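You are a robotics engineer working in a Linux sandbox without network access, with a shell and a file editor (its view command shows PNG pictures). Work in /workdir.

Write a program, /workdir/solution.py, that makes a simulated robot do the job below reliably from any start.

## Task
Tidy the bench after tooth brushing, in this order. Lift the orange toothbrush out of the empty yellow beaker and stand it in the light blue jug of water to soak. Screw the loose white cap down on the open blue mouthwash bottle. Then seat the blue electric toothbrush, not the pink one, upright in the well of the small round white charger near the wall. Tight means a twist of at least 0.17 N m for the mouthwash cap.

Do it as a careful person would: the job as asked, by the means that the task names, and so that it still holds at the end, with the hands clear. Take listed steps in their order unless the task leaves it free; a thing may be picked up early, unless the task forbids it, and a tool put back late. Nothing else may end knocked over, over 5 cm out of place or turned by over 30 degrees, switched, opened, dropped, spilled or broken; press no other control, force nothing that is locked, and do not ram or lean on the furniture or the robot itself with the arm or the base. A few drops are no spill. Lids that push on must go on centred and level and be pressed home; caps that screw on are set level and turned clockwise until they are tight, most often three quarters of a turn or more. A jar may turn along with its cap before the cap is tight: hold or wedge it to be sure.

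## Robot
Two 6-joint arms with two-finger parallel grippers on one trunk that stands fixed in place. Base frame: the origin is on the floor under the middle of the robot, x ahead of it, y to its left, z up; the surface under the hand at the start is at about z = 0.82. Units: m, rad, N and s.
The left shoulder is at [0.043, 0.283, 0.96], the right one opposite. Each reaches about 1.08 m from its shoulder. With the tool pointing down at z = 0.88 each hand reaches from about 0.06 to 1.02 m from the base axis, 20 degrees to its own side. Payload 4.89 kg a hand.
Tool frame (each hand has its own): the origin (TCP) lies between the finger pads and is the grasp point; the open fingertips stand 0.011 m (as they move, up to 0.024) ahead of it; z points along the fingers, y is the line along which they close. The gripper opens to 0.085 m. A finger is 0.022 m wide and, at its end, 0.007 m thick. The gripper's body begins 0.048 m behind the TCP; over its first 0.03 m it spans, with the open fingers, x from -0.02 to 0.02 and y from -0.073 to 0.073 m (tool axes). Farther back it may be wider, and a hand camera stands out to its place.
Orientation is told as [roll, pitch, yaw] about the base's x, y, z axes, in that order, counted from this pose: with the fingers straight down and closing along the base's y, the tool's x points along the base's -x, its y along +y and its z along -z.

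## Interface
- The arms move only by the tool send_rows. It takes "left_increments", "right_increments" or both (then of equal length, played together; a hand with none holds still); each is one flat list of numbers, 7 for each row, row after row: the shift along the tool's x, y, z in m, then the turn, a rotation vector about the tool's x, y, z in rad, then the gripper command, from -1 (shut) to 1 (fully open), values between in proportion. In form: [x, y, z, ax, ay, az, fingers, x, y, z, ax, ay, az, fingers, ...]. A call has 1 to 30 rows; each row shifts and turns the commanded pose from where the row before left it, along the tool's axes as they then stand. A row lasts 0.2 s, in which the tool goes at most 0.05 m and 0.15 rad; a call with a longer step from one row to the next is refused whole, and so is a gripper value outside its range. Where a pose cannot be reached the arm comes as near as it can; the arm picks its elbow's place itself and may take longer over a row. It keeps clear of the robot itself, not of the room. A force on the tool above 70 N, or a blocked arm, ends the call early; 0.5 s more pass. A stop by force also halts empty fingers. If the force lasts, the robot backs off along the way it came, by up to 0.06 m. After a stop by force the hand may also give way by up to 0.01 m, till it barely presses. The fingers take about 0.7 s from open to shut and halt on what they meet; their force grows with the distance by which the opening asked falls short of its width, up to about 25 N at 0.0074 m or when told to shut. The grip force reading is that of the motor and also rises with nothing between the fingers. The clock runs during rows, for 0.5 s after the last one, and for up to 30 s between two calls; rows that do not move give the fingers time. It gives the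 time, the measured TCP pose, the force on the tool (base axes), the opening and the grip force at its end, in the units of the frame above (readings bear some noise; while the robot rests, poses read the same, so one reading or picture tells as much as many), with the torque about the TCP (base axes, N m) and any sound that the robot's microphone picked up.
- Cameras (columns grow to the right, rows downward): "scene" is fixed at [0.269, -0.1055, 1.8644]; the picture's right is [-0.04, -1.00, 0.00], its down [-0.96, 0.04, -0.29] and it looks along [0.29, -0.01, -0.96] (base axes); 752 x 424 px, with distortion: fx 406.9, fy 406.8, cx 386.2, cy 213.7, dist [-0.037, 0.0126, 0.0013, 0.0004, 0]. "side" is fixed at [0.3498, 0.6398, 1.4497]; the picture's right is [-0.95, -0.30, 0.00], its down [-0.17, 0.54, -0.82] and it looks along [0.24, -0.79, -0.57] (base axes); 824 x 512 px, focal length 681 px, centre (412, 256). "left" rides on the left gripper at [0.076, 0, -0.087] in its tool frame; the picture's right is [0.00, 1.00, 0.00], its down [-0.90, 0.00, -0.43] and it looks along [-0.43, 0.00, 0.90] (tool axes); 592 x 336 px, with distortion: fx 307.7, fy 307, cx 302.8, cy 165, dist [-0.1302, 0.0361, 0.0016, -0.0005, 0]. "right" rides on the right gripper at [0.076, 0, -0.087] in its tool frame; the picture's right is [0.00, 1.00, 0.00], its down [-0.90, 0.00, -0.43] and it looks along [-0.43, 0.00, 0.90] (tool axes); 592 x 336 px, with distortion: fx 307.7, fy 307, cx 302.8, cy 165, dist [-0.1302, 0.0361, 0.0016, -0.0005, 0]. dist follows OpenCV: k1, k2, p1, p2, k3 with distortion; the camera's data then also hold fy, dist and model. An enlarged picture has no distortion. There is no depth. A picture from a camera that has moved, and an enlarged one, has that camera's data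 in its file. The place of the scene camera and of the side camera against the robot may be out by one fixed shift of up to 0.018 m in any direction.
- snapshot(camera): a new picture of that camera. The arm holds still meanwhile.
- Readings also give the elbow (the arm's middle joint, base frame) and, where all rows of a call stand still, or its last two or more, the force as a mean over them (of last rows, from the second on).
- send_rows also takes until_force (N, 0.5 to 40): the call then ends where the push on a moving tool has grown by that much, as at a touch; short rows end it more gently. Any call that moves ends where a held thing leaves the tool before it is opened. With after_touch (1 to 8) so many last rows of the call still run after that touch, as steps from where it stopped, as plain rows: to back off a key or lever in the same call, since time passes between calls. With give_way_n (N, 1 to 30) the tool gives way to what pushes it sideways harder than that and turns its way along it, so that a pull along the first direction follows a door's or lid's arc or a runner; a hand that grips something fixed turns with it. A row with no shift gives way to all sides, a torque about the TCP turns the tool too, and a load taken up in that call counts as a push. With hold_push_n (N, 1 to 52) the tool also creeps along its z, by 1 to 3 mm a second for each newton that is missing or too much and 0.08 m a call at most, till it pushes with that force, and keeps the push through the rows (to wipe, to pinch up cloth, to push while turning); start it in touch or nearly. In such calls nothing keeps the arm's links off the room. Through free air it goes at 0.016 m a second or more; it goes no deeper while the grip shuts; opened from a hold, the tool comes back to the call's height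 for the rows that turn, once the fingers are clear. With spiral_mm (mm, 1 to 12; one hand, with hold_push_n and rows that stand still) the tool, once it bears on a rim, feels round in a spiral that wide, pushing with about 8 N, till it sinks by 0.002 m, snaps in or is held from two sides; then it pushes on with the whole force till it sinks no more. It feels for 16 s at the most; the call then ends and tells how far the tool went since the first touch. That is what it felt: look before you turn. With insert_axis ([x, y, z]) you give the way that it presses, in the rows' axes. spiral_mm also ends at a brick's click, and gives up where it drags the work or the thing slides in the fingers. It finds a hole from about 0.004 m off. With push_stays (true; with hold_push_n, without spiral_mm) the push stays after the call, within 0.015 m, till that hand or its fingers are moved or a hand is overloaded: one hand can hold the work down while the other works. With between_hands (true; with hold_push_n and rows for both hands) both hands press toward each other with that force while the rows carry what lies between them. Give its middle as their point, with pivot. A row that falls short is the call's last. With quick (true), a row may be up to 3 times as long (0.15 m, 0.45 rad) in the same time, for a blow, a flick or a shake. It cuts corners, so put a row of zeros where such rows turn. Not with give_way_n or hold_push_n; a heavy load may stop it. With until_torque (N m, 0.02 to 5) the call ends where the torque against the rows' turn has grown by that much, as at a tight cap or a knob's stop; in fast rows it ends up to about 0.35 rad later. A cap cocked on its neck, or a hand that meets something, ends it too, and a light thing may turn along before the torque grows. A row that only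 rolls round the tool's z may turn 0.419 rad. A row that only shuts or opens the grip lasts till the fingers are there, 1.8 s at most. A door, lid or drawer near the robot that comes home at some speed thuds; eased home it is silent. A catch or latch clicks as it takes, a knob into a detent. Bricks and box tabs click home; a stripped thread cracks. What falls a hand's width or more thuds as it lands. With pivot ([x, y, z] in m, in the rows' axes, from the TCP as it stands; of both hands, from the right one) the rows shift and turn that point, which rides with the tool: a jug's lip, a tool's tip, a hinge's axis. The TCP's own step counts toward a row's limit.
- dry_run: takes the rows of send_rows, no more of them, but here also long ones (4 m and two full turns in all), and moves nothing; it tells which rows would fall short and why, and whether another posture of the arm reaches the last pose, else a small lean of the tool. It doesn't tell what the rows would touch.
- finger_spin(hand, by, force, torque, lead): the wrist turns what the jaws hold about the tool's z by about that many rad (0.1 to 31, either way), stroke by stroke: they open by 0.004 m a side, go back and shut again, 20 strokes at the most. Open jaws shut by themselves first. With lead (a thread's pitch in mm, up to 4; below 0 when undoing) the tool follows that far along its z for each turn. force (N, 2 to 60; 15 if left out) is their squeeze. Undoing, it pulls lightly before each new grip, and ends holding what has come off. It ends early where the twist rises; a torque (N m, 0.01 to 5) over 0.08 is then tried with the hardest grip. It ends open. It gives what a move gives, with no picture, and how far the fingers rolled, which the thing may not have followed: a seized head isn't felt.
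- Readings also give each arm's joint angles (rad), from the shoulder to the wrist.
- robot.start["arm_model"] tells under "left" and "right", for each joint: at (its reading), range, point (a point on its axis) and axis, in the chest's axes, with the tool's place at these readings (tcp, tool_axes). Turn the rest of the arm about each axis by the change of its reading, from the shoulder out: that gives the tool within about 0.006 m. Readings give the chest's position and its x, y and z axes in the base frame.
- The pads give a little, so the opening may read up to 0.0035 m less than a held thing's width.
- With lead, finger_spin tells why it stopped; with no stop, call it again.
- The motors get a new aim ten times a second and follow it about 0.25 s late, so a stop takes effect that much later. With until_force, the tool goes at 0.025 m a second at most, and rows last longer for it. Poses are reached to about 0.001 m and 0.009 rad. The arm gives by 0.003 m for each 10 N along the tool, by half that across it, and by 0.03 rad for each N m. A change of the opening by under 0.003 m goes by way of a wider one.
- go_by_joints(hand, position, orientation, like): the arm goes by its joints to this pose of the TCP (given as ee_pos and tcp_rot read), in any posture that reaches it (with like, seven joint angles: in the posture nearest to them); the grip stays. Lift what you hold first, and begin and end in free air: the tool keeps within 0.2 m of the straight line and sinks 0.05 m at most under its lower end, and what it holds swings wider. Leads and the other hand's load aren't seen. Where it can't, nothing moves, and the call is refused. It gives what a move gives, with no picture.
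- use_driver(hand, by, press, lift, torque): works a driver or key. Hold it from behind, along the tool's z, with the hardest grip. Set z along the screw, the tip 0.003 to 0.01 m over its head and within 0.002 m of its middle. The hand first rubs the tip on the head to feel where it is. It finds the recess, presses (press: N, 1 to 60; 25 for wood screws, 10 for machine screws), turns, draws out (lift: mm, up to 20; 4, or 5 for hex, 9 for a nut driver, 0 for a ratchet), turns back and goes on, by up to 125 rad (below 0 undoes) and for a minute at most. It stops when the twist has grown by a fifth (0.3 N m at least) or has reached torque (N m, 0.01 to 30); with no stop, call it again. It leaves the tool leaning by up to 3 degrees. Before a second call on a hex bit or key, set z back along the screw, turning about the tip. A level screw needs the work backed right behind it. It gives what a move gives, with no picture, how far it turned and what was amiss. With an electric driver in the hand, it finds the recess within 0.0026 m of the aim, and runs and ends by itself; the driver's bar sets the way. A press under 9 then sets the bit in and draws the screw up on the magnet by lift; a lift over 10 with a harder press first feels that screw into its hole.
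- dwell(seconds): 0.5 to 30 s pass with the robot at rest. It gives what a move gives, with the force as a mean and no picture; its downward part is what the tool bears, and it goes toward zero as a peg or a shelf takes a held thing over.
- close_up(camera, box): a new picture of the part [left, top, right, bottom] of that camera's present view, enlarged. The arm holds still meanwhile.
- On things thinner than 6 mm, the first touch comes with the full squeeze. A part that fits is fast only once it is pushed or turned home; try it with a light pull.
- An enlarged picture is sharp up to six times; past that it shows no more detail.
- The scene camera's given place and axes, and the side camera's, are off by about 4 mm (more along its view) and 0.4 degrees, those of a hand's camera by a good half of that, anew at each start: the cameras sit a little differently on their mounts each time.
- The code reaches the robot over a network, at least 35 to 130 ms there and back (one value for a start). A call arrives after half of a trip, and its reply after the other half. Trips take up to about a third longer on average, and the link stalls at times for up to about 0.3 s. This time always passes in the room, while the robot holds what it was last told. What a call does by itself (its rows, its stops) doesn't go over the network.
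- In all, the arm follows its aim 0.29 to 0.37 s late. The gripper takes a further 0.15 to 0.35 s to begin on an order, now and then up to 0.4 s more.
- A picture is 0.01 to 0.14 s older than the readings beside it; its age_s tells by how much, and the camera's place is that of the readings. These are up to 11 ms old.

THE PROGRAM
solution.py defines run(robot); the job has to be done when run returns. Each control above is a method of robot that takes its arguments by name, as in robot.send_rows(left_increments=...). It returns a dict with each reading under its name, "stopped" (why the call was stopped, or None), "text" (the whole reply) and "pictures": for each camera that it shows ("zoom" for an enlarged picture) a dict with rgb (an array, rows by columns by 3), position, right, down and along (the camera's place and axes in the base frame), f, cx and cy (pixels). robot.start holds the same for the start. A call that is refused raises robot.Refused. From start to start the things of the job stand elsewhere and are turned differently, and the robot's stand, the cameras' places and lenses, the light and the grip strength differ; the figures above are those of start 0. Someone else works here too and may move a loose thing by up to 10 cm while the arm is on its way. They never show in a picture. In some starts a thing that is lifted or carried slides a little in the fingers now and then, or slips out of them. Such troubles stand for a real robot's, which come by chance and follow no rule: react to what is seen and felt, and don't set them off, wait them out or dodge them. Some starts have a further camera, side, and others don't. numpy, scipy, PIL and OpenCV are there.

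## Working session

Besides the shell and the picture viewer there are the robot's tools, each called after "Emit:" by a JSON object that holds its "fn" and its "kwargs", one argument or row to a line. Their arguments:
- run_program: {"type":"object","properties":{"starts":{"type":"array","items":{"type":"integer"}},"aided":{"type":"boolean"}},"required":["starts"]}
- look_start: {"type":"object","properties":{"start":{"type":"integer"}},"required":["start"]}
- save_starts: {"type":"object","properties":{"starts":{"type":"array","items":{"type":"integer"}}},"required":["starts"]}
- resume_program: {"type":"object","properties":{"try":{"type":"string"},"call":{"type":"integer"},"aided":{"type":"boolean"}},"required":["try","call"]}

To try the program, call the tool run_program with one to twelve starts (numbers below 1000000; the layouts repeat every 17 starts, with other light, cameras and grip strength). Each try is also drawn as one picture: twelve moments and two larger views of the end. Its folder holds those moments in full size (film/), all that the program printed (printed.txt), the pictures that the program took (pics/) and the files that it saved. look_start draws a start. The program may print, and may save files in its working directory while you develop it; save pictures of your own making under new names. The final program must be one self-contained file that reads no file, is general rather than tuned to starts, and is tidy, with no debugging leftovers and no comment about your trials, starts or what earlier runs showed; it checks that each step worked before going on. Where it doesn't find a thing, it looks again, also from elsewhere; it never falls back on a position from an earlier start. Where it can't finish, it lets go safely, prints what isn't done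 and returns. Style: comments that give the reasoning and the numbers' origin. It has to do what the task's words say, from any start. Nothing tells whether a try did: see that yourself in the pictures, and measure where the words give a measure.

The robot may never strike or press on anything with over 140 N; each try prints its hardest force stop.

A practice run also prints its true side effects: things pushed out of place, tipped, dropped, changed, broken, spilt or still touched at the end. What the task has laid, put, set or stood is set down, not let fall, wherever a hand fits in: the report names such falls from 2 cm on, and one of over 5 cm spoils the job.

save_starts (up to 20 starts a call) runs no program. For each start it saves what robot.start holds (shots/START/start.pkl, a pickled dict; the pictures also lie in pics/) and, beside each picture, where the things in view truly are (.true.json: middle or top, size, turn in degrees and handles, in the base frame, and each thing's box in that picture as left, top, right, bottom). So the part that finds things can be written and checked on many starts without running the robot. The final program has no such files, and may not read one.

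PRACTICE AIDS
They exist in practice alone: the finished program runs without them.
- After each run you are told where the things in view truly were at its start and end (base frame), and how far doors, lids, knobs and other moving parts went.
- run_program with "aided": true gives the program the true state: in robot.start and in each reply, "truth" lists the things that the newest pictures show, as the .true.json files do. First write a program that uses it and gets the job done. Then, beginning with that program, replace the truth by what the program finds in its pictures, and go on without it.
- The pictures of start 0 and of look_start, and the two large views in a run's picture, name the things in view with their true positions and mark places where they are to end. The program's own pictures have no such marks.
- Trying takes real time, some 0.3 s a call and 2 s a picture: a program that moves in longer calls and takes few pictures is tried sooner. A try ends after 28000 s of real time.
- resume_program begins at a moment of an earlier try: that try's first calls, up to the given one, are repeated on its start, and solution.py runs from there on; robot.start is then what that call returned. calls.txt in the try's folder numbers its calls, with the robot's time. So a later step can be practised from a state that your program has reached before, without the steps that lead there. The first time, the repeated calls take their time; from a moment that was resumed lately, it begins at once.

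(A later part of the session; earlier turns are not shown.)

```bash
cd /workdir && cat dev/dbg.py dev/p1b_things.py dev/p2_vision.py
```

```text
#DBG
import pickle, time
LOG=[];SCORES={};TRUTH={}
def dump():
    pickle.dump(LOG,open('log.pkl','wb'))
def note_truth(reply):
    for t in reply.get('truth') or []:
        n,size=t['name'],t.get('size',[0])
        if n=='mouthwash cap' and max(size)>.034 or n=='mouthwash bottle' and max(size)>.13: continue
        if n=='electric toothbrush':
            if 'pink' not in TRUTH and round(t['centre'][1]*1000)%10==5: TRUTH['pink']=t
            if 'pink' in TRUTH and np.linalg.norm(np.subtract(t['centre'],TRUTH['pink']['centre']))<.01: continue
        TRUTH[n]=t
def truth(n):
    t=TRUTH.get({'jug':'jug','bottle':'mouthwash bottle','cap':'mouthwash cap','charger':'toothbrush charger well','orange toothbrush':'toothbrush'}.get(n,n))
    return t and (t.get('centre',t.get('top')),t.get('yaw'),t.get('tilt'))
np.set_printoptions(precision=4,suppress=True,linewidth=160)
#END


# ---------------------------------------------------------------------------
# The things of the job. Sizes are measured off close pictures of them. Hues are
# in degrees, in pictures balanced so that the bench comes out grey.
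# ---------------------------------------------------------------------------
class Colour(NamedTuple):
    hue: float
    spread: float       # half way to the nearest hue on the bench that is not meant
    vivid: float        # least saturation


class Disc(NamedTuple):
    """A round thing, known by one level circle on it."""
    name: str
    radius: float
    height: float
    shade: str          # the circle's inside against its outside: 'light', 'dark' or 'colour'
    colour: Colour      # None for white or grey
    outline: tuple      # (radius, top) of the posts that cover the thing


class Rod(NamedTuple):
    """A brush. Its foot is the end that it is to stand on; it is gripped near the other."""
    name: str
    colour: Colour
    radius: float
    length: float
    coloured: tuple     # the stretch that has the colour, counted from the foot
    grip: float         # from the foot
    opening: float      # of the fingers as they come and go
    angles: tuple       # between fingers and brush, the best first
    lean: float         # away from the hand as it is let go


JUG = Disc('jug', 0.0495, BENCH + 0.15, 'colour', Colour(203, 12, 0.14), ((0.052, BENCH + 0.15), (0.09, BENCH + 0.13)))
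MOUTH = Disc('bottle', 0.0105, BENCH + 0.108, 'dark', Colour(194, 10, 0.3), ((0.022, BENCH + 0.08), (0.015, BENCH + 0.112)))
CAP = Disc('cap', 0.015, BENCH + 0.018, 'light', None, ((0.015, BENCH + 0.018),))
WELL = Disc('charger', 0.0168, BENCH + 0.04, 'dark', None, ((0.04, BENCH + 0.025), (0.022, BENCH + 0.04)))
ORANGE = Rod('orange toothbrush', Colour(29, 8, 0.52), 0.006, 0.182, (0.025, 0.182), 0.16, 0.04, (45, 55, 65, 75), 6)
ELECTRIC = Rod('electric toothbrush', Colour(214, 9, 0.22), 0.0143, 0.243, (0, 0.155), 0.138, 0.05, (48, 58, 40), 0)


# ---------------------------------------------------------------------------
# Pictures. Only the hand cameras are used: they go where the view is clear,
# and the robot can measure their mounting error itself.
# ---------------------------------------------------------------------------
def blur(image, sigma):
    return cv2.GaussianBlur(image, (0, 0), sigma)


class View:
    """One picture without its distortion, and where it was taken from."""

    def __init__(self, picture, arm, robot_balls):
        self.arm = arm
        self.stated = (np.array(picture['position'], float),
                       np.column_stack([picture['right'], picture['down'], picture['along']]))
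        # The stated centre counts from the picture's corner, OpenCV's from the first pixel's middle.
        self.lens = np.array([[picture['f'], 0, picture['cx'] - 0.5],
                              [0, picture.get('fy', picture['f']), picture['cy'] - 0.5], [0, 0, 1]])
        self.rgb = np.asarray(picture['rgb'], np.float32)[..., :3]
        if picture.get('dist') is not None:
            self.rgb = cv2.undistort(self.rgb, self.lens, np.array(picture['dist'], float))
        self.grey = np.log(self.rgb.mean(2) + 8)         # in logs, edges look alike in any light
        self.clear = np.ones_like(self.grey)             # 0 where the robot hides the room
        self.clear[:2], self.clear[-2:], self.clear[:, :2], self.clear[:, -2:] = 0, 0, 0, 0
        for ball, depth in zip(robot_balls, self.local(robot_balls[:, :3])[:, 2]):
            if depth > ball[3] + 0.01:
                centre = self.pixels(ball[:3]).clip(-9999, 9999).astype(int)
                cv2.circle(self.clear, tuple(centre.tolist()), int(self.lens[0, 0] * (ball[3] + 0.003) / depth), 0, -1)

    def shows(self, colour):
        """How well each pixel matches a colour, from 0 to 1, once the bench is made grey."""
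        hue, saturation, _ = cv2.split(cv2.cvtColor(blur(self.rgb, 0.7) / self.arm.tint, cv2.COLOR_RGB2HSV))
        if colour is None:
            return ((0.22 - saturation) / 0.1).clip(0, 1)
        off = np.abs((hue - colour.hue + 180) % 360 - 180)
        return ((colour.spread - off) / 4 + 0.5).clip(0, 1) * ((saturation - colour.vivid) / 0.12 + 0.5).clip(0, 1)

    def frame(self, mount=None):
        (position, axes), mount = self.stated, self.arm.mount if mount is None else mount
        return position + axes @ mount[:3], axes @ Rotation.from_rotvec(mount[3:]).as_matrix()

    @property
    def position(self):
        return self.frame()[0]

    def local(self, points):
        position, axes = self.frame()
        return (np.asarray(points) - position) @ axes

    def pixels(self, points):
        seen = self.local(points) @ self.lens.T
        return seen[..., :2] / np.maximum(seen[..., 2:], 1e-6)

    def rays(self, pixels, mount=None):
        pixels = np.asarray(pixels, float)
        flat = np.concatenate([pixels, np.ones_like(pixels[..., :1])], -1)
        return flat @ np.linalg.inv(self.lens).T @ self.frame(mount)[1].T

    def at_height(self, pixels, height, mount=None):
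        position, rays = self.frame(mount)[0], self.rays(pixels, mount)
        return position + rays * ((height - position[2]) / rays[..., 2])[..., None]

    def on(self, grid, image):
        """The image as it lies on a plane in the room."""
        position, axes = self.frame()
        warp = self.lens @ axes.T @ np.column_stack([grid.across, grid.down, grid.corner - position])
        return cv2.warpPerspective(image, warp, grid.size, flags=cv2.INTER_LINEAR | cv2.WARP_INVERSE_MAP)


class Grid:
    """A raster of square cells on a plane; by default level, columns along x and rows along y."""

    def __init__(self, middle, extent, cell, across=(1, 0, 0), down=(0, 1, 0)):
        self.cell, self.across, self.down = cell, cell * np.array(across, float), cell * np.array(down, float)
        self.size = tuple(2 * int(round(e / cell)) + 1 for e in np.broadcast_to(extent, 2))
        self.corner = np.asarray(middle, float) - self.size[0] // 2 * self.across - self.size[1] // 2 * self.down

    def point(self, row, column):
        return self.corner + np.multiply.outer(row, self.down) + np.multiply.outer(column, self.across)


def peak(score):
    """Row and column of the highest score, to a fraction of a cell, and that score."""
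    index = np.array(np.unravel_index(np.argmax(score), score.shape))
    best, fine = float(score[tuple(index)]), index.astype(float)
    for axis, step in enumerate(np.eye(2, dtype=int)):
        if 0 < index[axis] < score.shape[axis] - 1:
            before, after = score[tuple(index - step)], score[tuple(index + step)]
            fine[axis] += (after - before) / (2 * (2 * best - before - after) + 1e-12)
    return (*fine, best)


def clusters(points, cell, least):
    """The groups of at least `least` points whose cells touch, the largest first."""
    if len(points) < least:
        return []
    cells = ((points - points.min(0)) / cell).astype(int)
    filled = np.zeros(cells.max(0) + 1, bool)
    filled[tuple(cells.T)] = True
    labels = ndimage.label(filled, np.ones((3, 3, 3)))[0][tuple(cells.T)]
    sizes = np.bincount(labels)
    return [points[labels == label] for label in np.argsort(-sizes) if sizes[label] >= least]


def calibrate(views):
    """The camera's shift and turn off its stated place, from the bench's marbling.

    The stated place is some 2 mm and 0.25 degrees off. Views with the hand turned
    different ways then disagree on where a patch of bench lies; the true mount is
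    the one that makes them agree.
    """
    grid, half, slack = Grid([0.5, np.mean([v.position[1] for v in views]), BENCH], (0.25, 0.45), 0.001), 20, 10
    plans = []
    for view in views:
        grey, clear = view.on(grid, view.grey), view.on(grid, view.clear)
        marbling = blur(grey, 1.2) - blur(grey, 7)
        # Marbling is faint. Strong contrast belongs to things, which stand off the plane.
        spoilt = ((np.abs(marbling) > 0.12) | (clear < 1)).astype(np.uint8)
        plans.append((marbling, cv2.dilate(spoilt, np.ones((2 * half + 5,) * 2, np.uint8))))
    matches, edge = [], half + slack
    for (a, (first, spoilt_a)), (b, (second, spoilt_b)) in itertools.combinations(zip(views, plans), 2):
        spots = []
        for r, c in itertools.product(range(edge, grid.size[1] - edge, 30), range(edge, grid.size[0] - edge, 30)):
            if not (spoilt_a[r, c] or spoilt_b[r, c]):
                row, column, score = peak(cv2.matchTemplate(second[r - edge:r + edge, c - edge:c + edge],
                                                            first[r - half:r + half, c - half:c + half],
                                                            cv2.TM_CCOEFF_NORMED))
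                if score > 0.6:
                    spots.append([grid.point(r, c), grid.point(r + row - slack, c + column - slack)])
        if spots:
            matches.append((a, a.pixels(np.array(spots)[:, 0]), b, b.pixels(np.array(spots)[:, 1])))
    spread = np.array([0.0025] * 3 + [deg(0.25)] * 3)

    def misfit(unknown):
        gaps = [a.at_height(in_a, BENCH, unknown * spread) - b.at_height(in_b, BENCH, unknown * spread)
                for a, in_a, b, in_b in matches]
        return np.concatenate([*(gap[:, :2].ravel() / 0.002 for gap in gaps), unknown])
    fit = least_squares(misfit, np.zeros(6), loss='soft_l1', f_scale=0.5)
    #DBG
    print('   calibrate', sum(len(m[1]) for m in matches), (fit.x * spread * 1000).round(1), np.median(np.abs(fit.fun)).round(2))
    #END
    return fit.x * spread


def stereo(a, b):
    """Heights of what view a shows, from a view b taken level beside it.

    Laid flat on the bench, the two pictures differ only where something stands
    off it: by base * h / (H - h) along the line between the cameras, H being their
    height. Returns the grid and a height for each cell, NaN where there is no match.
    """
    base, above, cell = apart(a.position, b.position), a.position[2] - BENCH, 0.0018
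    along = heading(bearing(b.position - a.position))
    # Search from the floor up to 0.31 m above the bench.
    least, most = (int(base * h / (above - h) / cell) for h in (-BENCH - 0.1, 0.31))
    grid = Grid(a.at_height(a.lens[:2, 2], BENCH) - along * most * cell / 2, (0.55 + most * cell / 2, 0.45), cell,
                along, np.cross(UP, along))
    plans, clear = [], [view.on(grid, view.clear) >= 1 for view in (a, b)]
    for seed, view in enumerate((a, b)):
        logs = np.log(view.rgb + 8)
        plan = view.on(grid, logs - np.median(logs[view.clear > 0], 0)) * 90 + 170
        noise = np.random.default_rng(seed).integers(0, 255, plan.shape)    # hidden parts must match nothing
        plans.append(np.where(clear[seed][..., None], plan, noise).clip(0, 255).astype(np.uint8))
    matcher = cv2.StereoSGBM_create(least, (most - least) // 16 * 16 + 16, 5, P1=150, P2=1200, disp12MaxDiff=1,
                                    preFilterCap=31, uniquenessRatio=15, speckleWindowSize=40, speckleRange=2)
    shift = matcher.compute(*plans) / 16
    rows, columns = np.indices(shift.shape)
    sound = (shift >= least) & clear[0] & clear[1][rows, (columns - shift).astype(int).clip(0, grid.size[0] - 1)]
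    return grid, np.where(sound, BENCH + above * shift * cell / (base + shift * cell), np.nan).astype(np.float32)


def surface_points(row):
    """Points on whatever stands on the bench, from a row of views.

    One pair alone makes stray points. A point is kept where two pairs or more
    agree on it, and more agree than see through it to something lower.
    """
    pairs = [(a.position, *stereo(a, b)) for a, b in [*zip(row, row[1:]), *zip(row[1:], row)]]
    points = []
    for eye, grid, heights in pairs:
        rows, columns = np.nonzero(heights > BENCH + 0.012)
        points.append(eye + (grid.point(rows, columns) - eye) * ((eye[2] - heights[rows, columns]) / (eye[2] - BENCH))[:, None])
    points = np.vstack(points)
    points = points[np.unique((points / 0.003).astype(int) @ [1, 2000, 4000000], return_index=True)[1]]
    agree, doubt = np.zeros((2, len(points)))
    for eye, grid, heights in pairs:
        flat = eye + (points - eye) * ((eye[2] - BENCH) / (eye[2] - points[:, 2:]))
        cells = [(flat - grid.corner) @ step / grid.cell ** 2 for step in (grid.down, grid.across)]
        highest = cv2.dilate(np.nan_to_num(heights, nan=-1), np.ones((3, 3), np.uint8))
        here, near = (ndimage.map_coordinates(image, cells, order=0, cval=np.nan) for image in (heights, highest))
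        agree += np.fmin(np.abs(here - points[:, 2]), np.abs(near - points[:, 2])) < 0.007
        doubt += np.isfinite(here) & (near < points[:, 2] - 0.012)
    points = points[(agree >= 3) & (agree > doubt)]
    # The stray points that are left come in specks far smaller than a brush head.
    return np.vstack(clusters(points, 0.006, 30))


def bench_tint(views):
    """The bench's colour in this camera and light. It fills the brighter part of a survey picture."""
    pixels = np.vstack([view.rgb[view.clear > 0][::7] for view in views])
    return np.median(pixels[pixels.sum(1) > np.percentile(pixels.sum(1), 60)], 0)


def overlay(views, grid, images):
    """The mean of the images as laid on a plane: what is on that plane comes out sharp.

    Where only one of many views sees a cell, the mean there is toned down.
    """
    seen = sum(view.on(grid, view.clear) for view in views)
    total = sum(view.on(grid, image * view.clear) for view, image in zip(views, images))
    return total / np.maximum(seen, min(len(views), 3))


def face(view, disc):
    """An image in which the disc is lighter than what surrounds it."""
    return view.shows(disc.colour) if disc.shade == 'colour' else view.grey * (1 if disc.shade == 'light' else -1)


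def find_discs(views, disc, middle, extent):
    """The places within `extent` of `middle` where the disc fits, the best first.

    The score is the share of its outline along which the picture's slope points to
    the centre, so it does not depend on the light; the colour inside weighs it.
    """
    cells = 8                                           # to the radius
    grid = Grid([*middle[:2], disc.height], np.add(extent, disc.radius), disc.radius / cells)
    colours, slopes, seen = [view.shows(disc.colour) for view in views], 0, 0
    for view, colour in zip(views, colours):
        pixel = np.linalg.norm(view.position - [*middle[:2], disc.height]) / view.lens[0, 0]
        image = blur(face(view, disc), max(0.4, grid.cell / pixel / 3))
        slope = np.array(np.gradient(blur(view.on(grid, image), 0.8)))
        # Where a white thing should be, anything coloured is just in the way.
        weight = cv2.erode(view.on(grid, view.clear * (1 if disc.colour else colour)), np.ones((3, 3), np.uint8))
        slopes, seen = slopes + weight * slope / np.sqrt(np.sum(slope ** 2, 0) + 0.015 ** 2), seen + weight
    slopes /= np.maximum(seen, min(len(views), 3))
    offsets = np.mgrid[-cells - 2:cells + 3, -cells - 2:cells + 3].astype(np.float32)
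    radii = np.hypot(*offsets) + 1e-6
    ring = np.exp(-(radii - cells) ** 2)
    score = -sum(cv2.filter2D(slope, -1, ring * offset / radii / ring.sum(), borderType=cv2.BORDER_CONSTANT)
                 for slope, offset in zip(slopes, offsets))
    score *= (2 * blur(overlay(views, grid, colours), cells / 2)).clip(0, 1)
    spots = []
    while len(spots) < 12 and score.max() > 0.3:
        row, column, best = peak(score)
        spots.append(grid.point(row, column))
        cv2.circle(score, (int(column), int(row)), 2 * cells, 0, -1)
        #DBG
        SCORES[tuple(spots[-1])] = round(best, 2)
        #END
    return spots


def edges(view, image, starts, ends):
    """Where the image falls most steeply on each line from start to end; hidden lines are left out."""
    shares = np.linspace(0, 1, 61)
    pixels = view.pixels(starts[:, None] + (ends - starts)[:, None] * shares[:, None])
    profile, clear = (ndimage.map_coordinates(i, pixels[..., ::-1].transpose(2, 0, 1), order=1) for i in (image, view.clear))
    fall = -ndimage.gaussian_filter1d(profile, 2, axis=1, order=1, mode='nearest')
    # The middle of the steepest stretch is steadier than its one steepest step.
    nearby = np.abs(np.arange(len(shares)) - fall.argmax(1)[:, None]) <= 6
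    weight = (fall - 0.6 * fall.max(1, keepdims=True)).clip(0) * nearby + 1e-12
    share = weight @ shares / weight.sum(1)
    return (starts + (ends - starts) * share[:, None])[(clear.min(1) > 0.99) & (fall.max(1) > 0.002)]


def fit_disc(view, disc, spot):
    """The disc's centre from its edge in an enlarged picture; None unless that edge is a true circle."""
    spokes = turn(UP, np.linspace(0, 2 * np.pi, 90, endpoint=False)) @ [disc.radius, 0, 0]
    rim = edges(view, blur(face(view, disc), 1), spot + 0.8 * spokes, spot + 1.2 * spokes)[:, :2]
    if len(rim) < 40:
        return None
    fit = least_squares(lambda c: (np.linalg.norm(rim - c[:2], axis=1) - c[2]) / disc.radius,
                        [*spot[:2], disc.radius], loss='cauchy', f_scale=0.015)
    #DBG
    print('     fit', disc.name, fit.x, 'on', np.sum(np.abs(fit.fun) < 0.025), 'of', len(rim))
    #END
    if np.sum(np.abs(fit.fun) < 0.025) < 40 or abs(fit.x[2] / disc.radius - 1) > 0.12:
        return None
    return np.array([*fit.x[:2], spot[2]])


def crossing(views, points):
    """Where the lines of sight to the points meet, and by how much they miss it."""
    aside = [np.eye(3) - np.outer(*[unit(point - view.position)] * 2) for view, point in zip(views, points)]
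    spot = np.linalg.solve(sum(aside), sum(a @ point for a, point in zip(aside, points)))
    return spot, max(np.linalg.norm(a @ (spot - point)) for a, point in zip(aside, points))


class Line(NamedTuple):
    """Where a brush is: its foot, and the direction from its top to its foot."""
    foot: np.ndarray
    axis: np.ndarray

    def at(self, along):
        return self.foot - np.multiply.outer(along, self.axis)


def find_rod(views, rod, middle, extent, cell, shun=()):
    """Roughly where the brush is, or None; it is not sought within the posts to `shun`.

    The cells that have its colour in nearly all views make up its body.
    """
    images = [np.dstack([view.shows(rod.colour) * view.clear, view.clear]) for view in views]
    points = []
    for height in np.arange(BENCH, BENCH + 0.21, cell):
        grid = Grid([*middle[:2], height], extent, cell)
        coloured, seen = cv2.split(sum(view.on(grid, image) for view, image in zip(views, images)))
        points.append(grid.point(*np.nonzero(coloured > 0.72 * np.maximum(seen, 3))))
    points = np.vstack(points)
    if len(points) and shun:
        points = points[gap_to_posts(dots(points), shun) > 0.01]
    # A white patch or key parts the colour; cells of 0.012 m bridge such gaps.
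    for own in clusters(points, 0.012, 30)[:5]:
        centre = own.mean(0)
        axes = np.linalg.svd(own - centre, full_matrices=False)[2]
        along, aside = (own - centre) @ axes[0], (own - centre) @ axes[2]
        ends = np.percentile(along, [0.2, 99.8])
        #DBG
        print('   rod',rod.name,len(own),(centre+np.outer(ends,axes[0])).round(4).tolist(),'len',np.ptp(ends).round(3),'std',((own-centre)@axes.T).std(0).round(4),'skew',ends.sum().round(3))
        #END
        if 0.035 < np.ptp(ends) < 0.26 and aside.std() < 0.6 * rod.radius + 0.002:
            # The body's centre lies nearer to its thicker end.
            thick, thin = centre + np.outer(ends[np.argsort(np.abs(ends))], axes[0])
            if rod is ORANGE:
                return Line(thick + rod.length * unit(thin - thick), unit(thin - thick))
            if abs(axes[0, 2]) > 0.7:
                return Line(np.array([*centre[:2], BENCH]), -UP)
            return Line(thick, unit(thick - thin))
    return None


def mid_plane(view, colour, radius, a, b, reach):
    """The normal of the plane from the camera through the middle of a coloured rod, or None.

    The rod is sought within `reach` of the line from a to b. Both its edges are
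    blurred alike, so its middle is truer than either.
    """
    cell, across = 0.0005, unit(np.cross(b - a, a - view.position))
    grid = Grid((a + b) / 2, (reach + 3 * radius, np.linalg.norm(b - a) / 2), cell, across, unit(b - a))
    shares, sigma = np.linspace(0, 1, 40), 0.8 * radius / cell
    rows = np.round(shares * (grid.size[1] - 1)).astype(int)
    clear = ndimage.minimum_filter1d(view.on(grid, view.clear)[rows], int(2.5 * radius / cell), axis=1)
    # 1 on the middle of a band as wide as the rod, 0 on a wide patch of the colour.
    ridge = -ndimage.gaussian_filter1d(view.on(grid, view.shows(colour))[rows], sigma, order=2) * sigma ** 2 / 0.46
    columns = grid.size[0] // 2 + np.arange(-int(reach / cell), int(reach / cell) + 1)
    lines = [np.arange(len(rows)), columns[:, None, None] * (1 - shares) + columns[:, None] * shares]
    total = ndimage.map_coordinates(ridge.clip(0) * clear, np.broadcast_arrays(*lines), order=1).sum(-1)
    first, last, best = peak(total)
    #DBG
    print('     mid_plane', np.round([(first - len(columns) // 2) * .5, (last - len(columns) // 2) * .5, best / 40, clear[:, grid.size[0] // 2].mean()], 2))
    #END
    if best < 0.15 * len(rows) or max(abs(first - len(columns) // 2), abs(last - len(columns) // 2)) > reach / cell - 1:
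        return None
    return unit(np.cross(*(grid.point(rows[[0, -1]], columns[0] + np.array([first, last])) - view.position)))


def fit_rod(views, rod, line, reach):
    """Where the planes through the brush from several cameras meet; None if they do not."""
    ends = line.at(rod.coloured)
    planes = [(view.position, mid_plane(view, rod.colour, rod.radius, *ends, reach)) for view in views]
    if planes[0][1] is None:
        return None
    eyes, normals = (np.array(part) for part in zip(*(plane for plane in planes if plane[1] is not None)))
    aside = np.linalg.svd(line.axis[None])[2][1:]
    shifts, _, rank, _ = np.linalg.lstsq(normals @ aside.T, np.sum(normals * eyes, 1)[:, None] - normals @ ends.T, rcond=0.2)
    ends = ends + shifts.T @ aside
    miss = np.abs(normals @ ends.T - np.sum(normals * eyes, 1)[:, None]).max()
    #DBG
    print('     fit_rod rank', rank, 'of', len(normals), 'miss', round(miss * 1000, 1))
    #END
    if rank < 2 or miss > 0.0025:
        return None
    axis = unit(ends[0] - ends[1])
    return Line(ends[1] + rod.coloured[1] * axis, axis)


def slid(view, rod, line):
    """The line moved along itself till the colour ends where it should; the view must be square on."""
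    beyond = np.linspace(-0.03, 0.03, 121)
    pixels = view.pixels(line.at(rod.coloured[1] + beyond))
    colour = ndimage.map_coordinates(blur(view.shows(rod.colour), 2), pixels.T[::-1], order=1)
    return line._replace(foot=line.at(beyond[np.argmax(np.cumsum(colour - 0.35))]))
```

```bash
cd /workdir && cat dev/p3_sight.py dev/p4_job.py
```

```text
# ---------------------------------------------------------------------------
# Looking
# ---------------------------------------------------------------------------
HEADINGS = deg(np.arange(-180, 180, 15))


class Missing(Trouble):
    """A thing is not to be seen near where it was: the bench must be surveyed again."""


class Sight:
    """Takes the cameras where they see, and keeps the room's map up to date."""

    def __init__(self, link, room, arms):
        self.link, self.room, self.arms = link, room, arms
        self.spots = {}             # for each thing, where it may be, the likeliest first

    def picture(self, arm, spot=None, extent=None):
        """A picture from where the arm stands, enlarged on `extent` around `spot` if that is given."""
        box = None
        if spot is not None:
            lens = self.link.robot.start['pictures'][arm.name]
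            local = (spot - arm.to_base(CAMERA_AT)) @ camera_axes(arm.pose)
            flat = local[:2] / local[2]
            middle = [lens['cx'], lens['cy']] + lens['f'] * flat * (1 + lens['dist'][0] * flat @ flat)
            size = np.array(lens['rgb'].shape[1::-1])
            # Enlarging shows no more detail past six times.
            half = size * max(1.15 * lens['f'] * extent / local[2] / size[1], 1 / 12)
            if half[1] < size[1] / 2.5:
                middle = middle.clip(half, size - half)
                box = np.round([*(middle - half), *(middle + half)]).astype(int).tolist()
        if box:
            picture = self.link.call('close_up', camera=arm.name, box=box)['pictures']['zoom']
        else:
            picture = self.link.call('snapshot', camera=arm.name)['pictures'][arm.name]
        balls = np.vstack([arm.body(arm.pose)[0][0], arm.other.balls])
        #DBG
        LOG.append(dict(arm=arm.name, picture=picture, balls=balls, spot=spot, pose=arm.pose, mount=arm.mount, tint=arm.tint, truth=dict(TRUTH), by=[f.name for f in __import__('traceback').extract_stack()[-5:-1]], t=self.link.readings['t']))
        #END
        return View(picture, arm, balls)

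    def survey(self):
        """Look over the whole bench, find the things of the job roughly, and map the rest."""
        views, points = [], []
        self.arms[0].park()
        for arm in self.arms[::-1]:
            def shot(x, y, z, yaw, slant):
                arm.travel(view_pose(np.array([x, y * arm.side, z]), 0, deg(yaw), deg(slant)))
                return self.picture(arm)
            # From 0.5 m up, a row over the front of the bench and one over its middle see all
            # of it, up to the wall. Steps of 0.08 m keep neighbours alike enough to match.
            arm.asked, stations = FULL_OPEN, np.arange(0.48, -0.01, -0.08)
            front = [shot(0.3, y, 1.33, 0, 22) for y in stations]
            back = [shot(0.58, y, 1.33, 0, 33) for y in stations[::-1]]
            turned = [shot(0.45, y, 1.28, yaw * arm.side, 15) for y, yaw in ((0.4, -70), (0.15, 70))]
            arm.park()
            if arm.tint is None:
                arm.tint, arm.mount = bench_tint(front), calibrate(front[1::2] + turned)
            views += front + back + turned
            points += [surface_points(front), surface_points(back)]
        points = np.vstack(points)
        far = points[:, 0]
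        self.room.wall = np.median(far[far > np.percentile(far, 99.5) - 0.04])

        def solid(disc, spot):      # a true disc has points at its own height, and few above
            heights = points[np.hypot(*(points - spot)[:, :2].T) < disc.radius + 0.008, 2] - disc.height
            return np.sum(np.abs(heights) < 0.007) > max(50, np.sum(heights > 0.02))
        whole = np.array([0.65, 0.0]), (0.45, 0.7)
        for thing in (JUG, MOUTH, CAP, WELL, ORANGE, ELECTRIC):
            self.room.posts.pop(thing.name, None)
            if isinstance(thing, Disc):
                self.spots[thing.name] = [s for s in find_discs(views, thing, *whole) if solid(thing, s)][:3]
                for spot in self.spots[thing.name][:1]:
                    self.room.stand(thing, spot)
            else:
                ends = find_rod(views, thing, *whole, 0.004)
                self.spots[thing.name] = [] if ends is None else [ends.mean(0)]
            #DBG
            print('  survey', thing.name, [(s.round(3).tolist(), SCORES.get(tuple(s))) for s in self.spots[thing.name]], truth(thing.name))
            #END
        self.room.chart(points)
        #DBG
        print('  wall', self.room.wall); LOG.append(dict(points=points.astype(np.float32)))
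        #END

    def nearest_arm(self, thing):
        if not self.spots[thing.name]:
            raise Missing(f'the {thing.name} is not to be seen')
        return self.arms[int(self.spots[thing.name][0][1] < 0)]

    def vantage(self, arm, thing, spot, radius, poses, wishes=0):
        """Go to the one of `poses` that has a clear view of `radius` around the spot and suits best."""
        axes = tool_axes(poses)
        eyes = poses[:, :3] + axes @ CAMERA_AT
        local = np.einsum('ni,nij->nj', spot - eyes, camera_axes(poses))
        # The picture spans 44 degrees to each side and 28 up and down.
        framed = (np.abs(local[:, :2]) + radius < local[:, 2:] * np.tan(deg([38, 26]))).all(1)
        shares = np.linspace(0.07, 0.85, 25)[:, None]
        cone = np.concatenate([spot + shares * (eyes - spot)[:, None],
                               np.broadcast_to(radius * (1 - shares), (len(poses), len(shares), 1))], 2)
        in_tool = np.concatenate([np.einsum('nki,nij->nkj', cone[..., :3] - poses[:, None, :3], axes), cone[..., 3:]], 2)
        own = np.vstack([hand_balls(arm.asked or arm.width), *([] if arm.load is None else [arm.load])])
        own = own[own[:, 2] > -0.08]                    # the rest is behind the camera
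        sight = np.minimum.reduce([self.room.gap(cone, (thing.name, 'bench')), gap_to_balls(in_tool, own),
                                   gap_to_balls(cone, arm.other.balls)])
        gap = arm.gaps(poses, width=arm.asked or None, load=arm.load)
        effort = 0.03 * np.abs(wrap(poses[:, 3] - arm.pose[3])) + 0.1 * np.linalg.norm(poses[:, :3] - arm.pose[:3], axis=1)
        scores = 20 * gap.clip(max=0.03) + 40 * sight.clip(max=0.002) + wishes - effort
        arm.travel_to_best(poses, np.where(framed & (gap > 0.008), scores, -np.inf))

    def approach(self, arm, thing, spot, radius, distance, slant, earlier):
        """Aim the camera at the spot, near the wished distance and slant, from a side not yet used."""
        arm.asked = FULL_OPEN
        choices = np.array(list(itertools.product(distance + np.array([0, 0.06, 0.13]), HEADINGS, deg([4, 14, 24, 34, 44]))))
        poses = np.array([view_pose(spot, *choice) for choice in choices])
        wishes = -1.5 * (choices[:, 0] - distance) - 0.4 * np.abs(choices[:, 2] - deg(slant))
        for view in earlier:
            between = np.arccos((camera_axes(poses)[:, :, 2] @ unit(spot - view.position)).clip(-1, 1))
            wishes -= 3 * (deg(1.3 * slant) - between).clip(0)
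        self.vantage(arm, thing, spot, radius, poses, wishes)

    def spot_disc(self, arm, disc, guess):
        """The disc as seen from where the arm stands: (view, centre), or None.

        It is first sought where it was, then as far off as someone may have moved it.
        """
        close = disc.radius + 0.012
        for extent in (0.012, 0.115):
            view = self.picture(arm, guess, disc.radius + extent)
            for spot in find_discs([view], disc, guess, extent)[:2]:
                enlarged = view if apart(spot, guess) < 0.008 and extent < 0.1 else self.picture(arm, spot, close)
                centre = fit_disc(enlarged, disc, spot)
                if centre is not None:
                    return enlarged, centre
        return None

    def disc(self, arm, disc):
        """The disc's centre, from two enlarged pictures taken from different sides."""
        for guess in self.spots[disc.name]:
            tried, sightings = [], []
            for _ in range(4 if guess is self.spots[disc.name][0] else 2):
                self.approach(arm, disc, guess, disc.radius, 0.2 + 2 * disc.radius, 8 if disc is JUG else 20, tried)
                found = self.spot_disc(arm, disc._replace(height=guess[2]), guess)
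                tried.append(found[0] if found else self.picture(arm))
                if not found:
                    continue
                guess = found[1]
                for view, centre in sightings:
                    spot, miss = crossing([view, found[0]], [centre, guess])
                    #DBG
                    print('  disc', disc.name, arm.name, spot, 'miss', round(miss * 1000, 2), truth(disc.name))
                    #END
                    if miss < 0.001 + disc.radius / 30 and abs(spot[2] - disc.height) < 0.003 + disc.radius / 4:
                        return self.note(disc, spot)
                sightings.append(found)
        raise Missing(f'the {disc.name} is not to be seen')

    def note(self, disc, spot):
        self.spots[disc.name] = [spot]
        self.room.stand(disc, spot)
        return spot

    def glance(self, arm, disc):
        """A last look at a disc by a hand that holds something, and so keeps its pitch."""
        known = self.spots[disc.name][0]
        ring = itertools.product(HEADINGS, deg([-20, 20]), (0.1, 0.16, 0.22, 0.3), np.arange(0.08, 0.33, 0.04))
        poses = np.array([make_pose(known - back * heading(yaw + aside) + rise * UP, yaw, arm.pose[4])
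                          for yaw, aside, back, rise in ring])
        sights = known - poses[:, :3] - tool_axes(poses) @ CAMERA_AT
        self.vantage(arm, disc, known, disc.radius, poses, -0.5 * unit(sights)[:, 2] - np.linalg.norm(sights, axis=1))
        found = self.spot_disc(arm, disc._replace(height=known[2]), known)
        #DBG
        print('  glance', disc.name, found and found[1], known, truth(disc.name))
        #END
        if not found:
            raise Missing(f'the {disc.name} is no longer to be seen')
        # One slanting view is less exact than the two from above: it counts only if the thing has moved.
        return known if apart(found[1], known) < 0.002 + disc.radius / 10 else self.note(disc, found[1])

    def rod(self, arm, rod):
        """The ends of a brush, from three sides: the one it is to stand on, and the other."""
        for guess in self.spots[rod.name]:
            views = []
            for _ in range(5):
                self.approach(arm, rod, guess, 0.004, 0.3, 30, views[-2:])
                views.append(self.picture(arm))
                ends = find_rod(views[-3:], rod, guess, 0.2, 0.002) if len(views) > 2 else None
                if ends is not None:
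                    foot, top = rod.ends(*ends)
                    #DBG
                    print('  rod', rod.name, foot, top, 'mid', (foot + top) / 2, truth(rod.name))
                    #END
                    self.spots[rod.name] = [ends.mean(0)]
                    self.room.lay(rod, foot, top)
                    self.room.chart(self.room.points)
                    return foot, top
        raise Missing(f'the {rod.name} is not to be seen')


# ---------------------------------------------------------------------------
# The job
# ---------------------------------------------------------------------------
BOTTLE_RADIUS = 0.022
SHUT_CAP = CAP._replace(name='bottle', height=BENCH + 0.112, outline=MOUTH.outline)
OVER_CAP = 0.011        # the TCP over the cap's top: the pads then cover 13 of its 18 mm
# Side holds on the bottle as (height, pitch): camera underneath, or on top. Both
# keep the hand just off the bench and its pads below the bottle's shoulder.
HOLDS = ((BENCH + 0.053, deg(58)), (BENCH + 0.05, deg(-70)))
STROKE = 5              # steps of HEADINGS, 75 degrees: more would swing the hand into the other
TIGHT = 0.22            # N m; the job asks for 0.17, and the wrist reads to about 0.03


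class Job:
    def __init__(self, robot):
        self.link, self.room = Link(robot), Room()
        self.arms = left, right = Arm('left', self.link, self.room), Arm('right', self.link, self.room)
        left.other, right.other = right, left
        self.sight = Sight(self.link, self.room, self.arms)
        self.homes = {}         # for each arm that holds something, the way back to where that was

    # ----- gripping -----
    def take(self, arm, name, widths, load):
        """Shut the fingers, and check by their opening that they hold the thing."""
        self.homes[arm] = arm.pose
        if not widths[0] < arm.set_fingers(0) < widths[1]:
            width = arm.width
            self.release(arm, FULL_OPEN / 2 + width / 2)
            raise Trouble(f'the fingers shut to {width:.3f} m, so they missed the {name}')
        arm.load = np.c_[arm.to_tool(load[:, :3]), load[:, 3]]
        self.room.posts.pop(name, None)

    def release(self, arm, opening):
        """Open, and draw back along the fingers."""
        arm.set_fingers(opening)
        arm.load = None
        self.homes.pop(arm, None)
        arm.move(backed(arm.pose, 0.06), step=0.015)

    def entry_gaps(self, arm, poses, width, skip, **options):
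        """Least gap on the last 0.06 m to each pose, along the fingers."""
        return np.min([arm.gaps(np.array([backed(pose, by) for pose in poses]), width, skip, **options)
                       for by in (0, 0.03, 0.06)], 0)

    # ----- the two brushes -----
    def stances(self, arm, rod, disc, foot, axis, floor):
        """Poses that stand the brush on `floor`, and a score for each; foot and axis are in the tool frame."""
        pitch = np.arctan2(axis[0], axis[2]) - deg(rod.lean)
        poses = np.array([make_pose(floor, yaw, pitch) for yaw in deg(np.arange(-180, 180, 7.5))])
        poses[:, :3] -= tool_axes(poses) @ foot
        over = np.array([raised(pose, disc.height - floor[2] + 0.02) for pose in poses])
        gaps = np.minimum(self.entry_gaps(arm, poses, rod.opening, (disc.name, rod.name)),
                          arm.gaps(over, rod.opening, (rod.name,)))
        return poses, np.where(gaps > 0.003, gaps.clip(max=0.04), -np.inf)

    def plan_grip(self, arm, rod, disc, foot, top, floor):
        """The clearest grip on the brush from which it can also be stood on `floor`."""
        axis, best = unit(foot - top), (-np.inf, None)
        dip = np.arcsin(-axis[2])
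        for rank, angle in enumerate(deg(rod.angles)):
            # The fingers close square to the brush, with the camera on the side of its foot.
            pitch = angle + dip - np.pi / 2
            yaws = deg(np.arange(-180, 180, 7.5)) if dip > deg(85) else [wrap(bearing(axis) + np.pi)]
            poses = np.array([backed(make_pose(foot - rod.grip * axis, yaw, pitch), 0.008) for yaw in yaws])
            # On the bench, the pads' lowest corner must stay 2 mm above it.
            corner = poses[0, 2] - fingertip(0) * np.cos(pitch) - 0.011 * abs(np.sin(pitch))
            poses[:, 2] += max(0, BENCH + 0.002 - corner)
            gaps = self.entry_gaps(arm, poses, rod.opening, (rod.name,))
            grip, axes = poses[np.argmax(gaps)], tool_axes(poses[np.argmax(gaps)])
            standing = self.stances(arm, rod, disc, (foot - grip[:3]) @ axes, axis @ axes, floor)[1]
            score = min(gaps.max(), standing.max(), 0.02) - 0.002 * rank
            #DBG
            print('    grip', np.degrees(grip[3:]).round(), gaps.max().round(3), 'stand', standing.max().round(3))
            #END
            if gaps.max() > 0.003 and score > best[0]:
                best = score, grip
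        if best[1] is None:
            raise Trouble(f'there is no room to take the {rod.name} to the {disc.name}')
        return best[1]

    def stand_brush(self, rod, disc, depth):
        """Take a brush and stand it `depth` below the rim of the jug or the charger."""
        arm = self.sight.nearest_arm(disc)
        arm.other.park()
        rim = self.sight.disc(arm, disc)
        foot, top = self.sight.rod(arm, rod)
        axis = unit(foot - top)
        grip = self.plan_grip(arm, rod, disc, foot, top, rim - depth * UP)
        arm.asked = rod.opening
        arm.travel(backed(grip, 0.06))
        plain = [foot - along * axis for along in rod.plain]
        if not still_there(self.sight.picture(arm), rod.colour, *plain, rod.radius):
            raise Trouble(f'the {rod.name} has been moved')
        arm.move(grip, step=0.015)
        arm.settle(grip)
        self.take(arm, rod.name, (rod.radius, 2 * rod.radius + 0.004), beads(foot - rod.radius * axis, top, rod.radius, 0.012))
        foot, axis = arm.to_tool(foot), axis @ arm.axes
        #DBG
        self.probe(arm, rod, foot, axis, 'taken')
        #END
        arm.move(raised(grip, 0.045), step=0.012)
        #DBG
        self.probe(arm, rod, foot, axis, 'lifted')
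        #END
        poses, scores = self.stances(arm, rod, disc, foot, axis, rim - depth * UP)
        if abs(poses[0, 4] - arm.pose[4]) > deg(10):    # swing the brush upright, high above everything
            arm.travel(make_pose([*arm.pose[:2], 1.2], arm.pose[3], poses[0, 4]))
        rim = self.sight.glance(arm, disc)
        poses, scores = self.stances(arm, rod, disc, foot, axis, rim - depth * UP)
        scores -= 0.003 * np.abs(wrap(poses[:, 3] - arm.pose[3]))
        goal = poses[arm.travel_to_best(np.array([raised(pose, depth + 0.02) for pose in poses]), scores)]
        arm.settle(raised(goal, depth + 0.012))
        #DBG
        self.probe(arm, rod, foot, axis, 'over')
        #END
        stopped = arm.follow([raised(goal, 0.035)], step=0.005, until_force=3) if depth > 0.05 else None
        stopped = stopped or arm.feel_down(arm.pose[2] - goal[2] + 0.01, 2.5)
        #DBG
        self.probe(arm, rod, foot, axis, 'down'); print('  short by', arm.pose[2] - goal[2])
        #END
        if not stopped or abs(arm.pose[2] - goal[2]) > 0.015:
            raise Trouble(f'the {rod.name} did not reach the floor of the {disc.name}')
        self.release(arm, rod.opening)
        self.room.posts[rod.name] = [(*rim[:2], disc.radius + 0.02 * bool(rod.lean), rim[2] - depth + rod.length)]
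        #DBG
        self.sight.picture(arm); print('  end', truth(rod.name), truth(disc.name))
        #END

    #DBG
    def probe(self, arm, rod, foot, axis, tag):
        a, b = (arm.to_base(foot - along * axis) for along in rod.plain)
        v = self.sight.picture(arm)
        f = fit_rod(v, rod.colour, a, b, rod.radius)
        t = truth(rod.name)
        print('  probe', tag, 'believed mid', arm.to_base(foot - axis * rod.length / 2), 'true', t, 'in tool', t and arm.to_tool(t[0]), 'w', arm.width)
    #END

    def soak_brush(self):
        self.stand_brush(ORANGE, JUG, 0.146)

    def dock_brush(self):
        self.stand_brush(ELECTRIC, WELL, 0.026)

    # ----- the cap -----
    def plan_turning(self, turner, spot, holder_balls, cap, want):
        """The yaws at which the cap is picked and each stroke begins, if there is room for both."""
        def poses(point, rise):
            return np.array([make_pose([*point[:2], point[2] + OVER_CAP + rise], yaw, 0) for yaw in HEADINGS])
        neck, skip = np.array([*spot[:2], SHUT_CAP.height]), ('bottle', 'cap')
        gaps = np.minimum(*(turner.gaps(poses(neck, rise), 0.04, skip, other=holder_balls) for rise in (0, 0.04)))
        # A stroke must not cross the wrist's stop, where the last joint's angle jumps.
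        roll = turner.linkage.solve(poses(neck, 0))[0][:, 5]
        strokes = np.min([np.roll(gaps, k) for k in range(STROKE + 1)], 0)
        strokes[np.abs(roll - np.roll(roll, STROKE)) > np.pi] = -1
        if strokes.max() < want:
            return None
        bottle = beads([*spot[:2], BENCH + 0.02], [*spot[:2], MOUTH.height - 0.015], BOTTLE_RADIUS + 0.006)
        picks = self.entry_gaps(turner, poses(cap, 0), 0.045, skip, other=np.vstack([holder_balls, bottle]))
        return HEADINGS[np.argmax(strokes)] if picks.max() >= want else None

    def plan_hold(self, mouth, cap):
        """Which hand holds the bottle, and by what way it brings it to where the other can turn the cap.

        Searches over the holder's place and heading, the shortest carry first; most
        often that is none. Returns the holder, its poses and the yaw at which strokes begin.
        """
        def pose(hold, x, y, k):
            yaw, (height, pitch) = HEADINGS[0] + deg(15) * k, HOLDS[hold]
            spot = np.array([mouth[0] + 0.02 * x, mouth[1] + 0.02 * y, height])
            # The bottle's axis lies 0.01 m ahead of the TCP, where the pads are.
            return make_pose(spot - 0.01 * np.sign(pitch) * heading(yaw), yaw, pitch), spot

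        def bottle_gaps(spots):
            return self.room.gap(np.array([beads([*s[:2], BENCH], [*s[:2], MOUTH.height - 0.015], BOTTLE_RADIUS)
                                           for s in spots]), ('bottle', 'bench'))
        front = min(mouth[0], cap[0]) - 0.021           # the bench is known to reach as far as these stand
        steps = [(x, y, 0) for x in (-1, 0, 1) for y in (-1, 0, 1) if x or y] + [(0, 0, 1), (0, 0, -1)]
        least = min(0.012, bottle_gaps([mouth])[0] - 0.001)
        for want in (0.016, 0.01, 0.005):
            queue, seen = [], set()
            for side, hold in itertools.product(range(2), range(2)):
                grips = np.array([pose(hold, 0, 0, k)[0] for k in range(len(HEADINGS))])
                gaps = self.entry_gaps(self.arms[side], grips, 0.07, ('bottle', 'arm'))
                queue += [(0.01 * hold - min(gap, 0.03), side, hold, [(0, 0, k)]) for k, gap in enumerate(gaps) if gap >= want]
            heapq.heapify(queue)
            while queue and queue[0][0] < 0.35:
                cost, side, hold, path = heapq.heappop(queue)
                holder, (x, y, k) = self.arms[side], path[-1]
                if (side, hold, x, y, k % len(HEADINGS)) in seen:
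                    continue
                seen.add((side, hold, x, y, k % len(HEADINGS)))
                here, spot = pose(hold, x, y, k)
                first = self.plan_turning(holder.other, spot, holder.body(here, 2 * BOTTLE_RADIUS)[0][0], cap, want)
                if first is not None:
                    return holder, [pose(hold, *node)[0] for node in path], first
                nodes = [(x + dx, y + dy, k + dk) for dx, dy, dk in steps]
                poses, spots = map(np.array, zip(*(pose(hold, *node) for node in nodes)))
                free = holder.gaps(poses, 2 * BOTTLE_RADIUS, ('bottle', 'arm')) >= want
                free &= (bottle_gaps(spots) >= least) & (spots[:, 0] >= front)
                free &= np.abs(holder.linkage.solve(poses)[0] - holder.linkage.solve(here[None])[0]).max(1) < 1
                for node, step in itertools.compress(zip(nodes, steps), free):
                    heapq.heappush(queue, (cost + 0.02 * np.linalg.norm(step), side, hold, path + [node]))
        raise Trouble('there is no room to hold the bottle and turn its cap')

    def carry_bottle(self, holder, way):
        """Along the bench, 4 mm above it: if the open bottle slips, it has nowhere to fall."""
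        if len(way) > 1:
            holder.move(*(raised(pose, 0.004) for pose in way), step=0.01, swing=0.07)
            holder.feel_down(0.008, 2)

    def pick_cap(self, turner, first):
        cap = self.sight.disc(turner, CAP)
        grips = np.array([make_pose([*cap[:2], CAP.height + OVER_CAP], yaw, 0) for yaw in HEADINGS])
        gaps = self.entry_gaps(turner, grips, 0.045, ('cap',))
        scores = np.where(gaps > 0.002, gaps.clip(max=0.03) - 0.002 * np.abs(wrap(HEADINGS - first)), -np.inf)
        turner.asked = 0.045
        grip = grips[turner.travel_to_best(np.array([raised(g, 0.06) for g in grips]), scores)]
        found = self.sight.spot_disc(turner, CAP, np.array([*cap[:2], CAP.height]))
        #DBG
        print('  last look', found and found[1], cap)
        #END
        if not found or apart(found[1], cap) > 0.003:
            if found:
                self.sight.note(CAP, found[1])
            raise Trouble('the cap has been moved')
        turner.move(grip, step=0.015)
        turner.settle(grip)
        self.take(turner, 'cap', (0.025, 0.033), np.array([[*cap[:2], CAP.height - 0.006, CAP.radius]]))
        turner.move(raised(grip, 0.03), step=0.012)

    def screw_cap(self, turner, mouth, first):
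        def at(height):
            return make_pose([*mouth[:2], height], first, 0)
        on_rim = MOUTH.height + 0.018 + OVER_CAP
        turner.travel(at(on_rim + 0.03), skip=('bottle',))
        turner.move(at(on_rim + 0.012))
        turner.settle(at(on_rim + 0.012))
        #DBG
        self.sight.picture(turner); t = truth('cap'); print('  cap over', t, t and turner.to_tool(t[0]), truth('bottle'))
        #END
        turner.feel_down(0.03, 2.5)
        touch = turner.pose[2]
        r = turner.send([np.zeros(6)] * 3, hold_push_n=8, spiral_mm=4)
        #DBG
        self.sight.picture(turner); print('  touch', touch - on_rim, 'sank', touch - turner.pose[2], turner.pose, truth('cap'), r['text'].split('\n')[-1][:300])
        #END
        turned = 0
        while turned < deg(900):
            before = turner.pose[3]
            stopped = turner.send([[0, 0, 0, 0, 0, deg(7.5)]] * 2 * STROKE, hold_push_n=5, until_torque=TIGHT)['stopped']
            turned += wrap(before - turner.pose[3])
            #DBG
            print('  stroke', np.degrees(turned).round(), turner.pose[:3], turner.read('ft_force'), turner.read('torque')[2], turner.other.read('torque')[2])
            #END
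            if stopped:
                break
            height = max(turner.pose[2], SHUT_CAP.height + OVER_CAP)
            turner.set_fingers(0.04)
            turner.move(at(height))
            turner.settle(at(height))
            if not 0.025 < turner.set_fingers(0) < 0.033:
                raise Trouble('the cap is no longer on the neck')
        #DBG
        for _ in range(3): self.link.call('dwell', seconds=0.5); print('   twist', turner.read('torque')[2], turner.other.read('torque')[2])
        #END
        self.release(turner, 0.045)

    def cap_bottle(self):
        looker = self.sight.nearest_arm(MOUTH)
        looker.other.park()
        mouth = self.sight.disc(looker, MOUTH)
        self.sight.nearest_arm(CAP)
        #DBG
        t0 = time.time()
        #END
        holder, way, first = self.plan_hold(mouth, self.sight.spots['cap'][0])
        turner = holder.other
        #DBG
        print('  hold', holder.name, len(way), way[0][:3], np.degrees(way[0][3:]), way[-1][:3], np.degrees(way[-1][3:]), 'first', np.degrees(first), 'time', round(time.time() - t0, 1))
        #END
        turner.park()
        holder.asked = 0.07
        holder.travel(backed(way[0], 0.06))
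        shoulder = [np.array([*mouth[:2], BENCH + height]) for height in (0.055, 0.07)]
        if not still_there(self.sight.picture(holder), MOUTH.colour, *shoulder, BOTTLE_RADIUS):
            raise Trouble('the bottle has been moved')
        holder.move(way[0], step=0.012)
        self.take(holder, 'bottle', (0.039, 0.047), np.array([[*mouth[:2], BENCH + 0.05, BOTTLE_RADIUS]]))
        neck = holder.to_tool(mouth)
        self.carry_bottle(holder, way)
        self.sight.note(MOUTH, holder.to_base(neck))
        mouth = self.sight.disc(turner, MOUTH)
        self.pick_cap(turner, first)
        self.screw_cap(turner, mouth, first)
        self.sight.spots['bottle'] = [np.array([*mouth[:2], SHUT_CAP.height])]
        self.sight.disc(turner, SHUT_CAP)
        turner.park()
        self.carry_bottle(holder, way[::-1])
        self.sight.note(MOUTH, holder.to_base(neck))
        self.release(holder, 0.07)


def run(robot):
    job = Job(robot)
    #DBG
    try:
        job.sight.survey()
        for step in (job.soak_brush, job.cap_bottle, job.dock_brush):
            for attempt in range(2):
                try:
                    step(); print('DONE', step.__name__, job.link.readings['t']); break
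                except Trouble as e:
                    print('TROUBLE', step.__name__, e)
                    for a in job.arms:
                        if a.load is not None: job.sight.picture(a); job.release(a, .07)
                    job.sight.survey()
        for a in job.arms: a.park()
    finally: dump()
    #END
```

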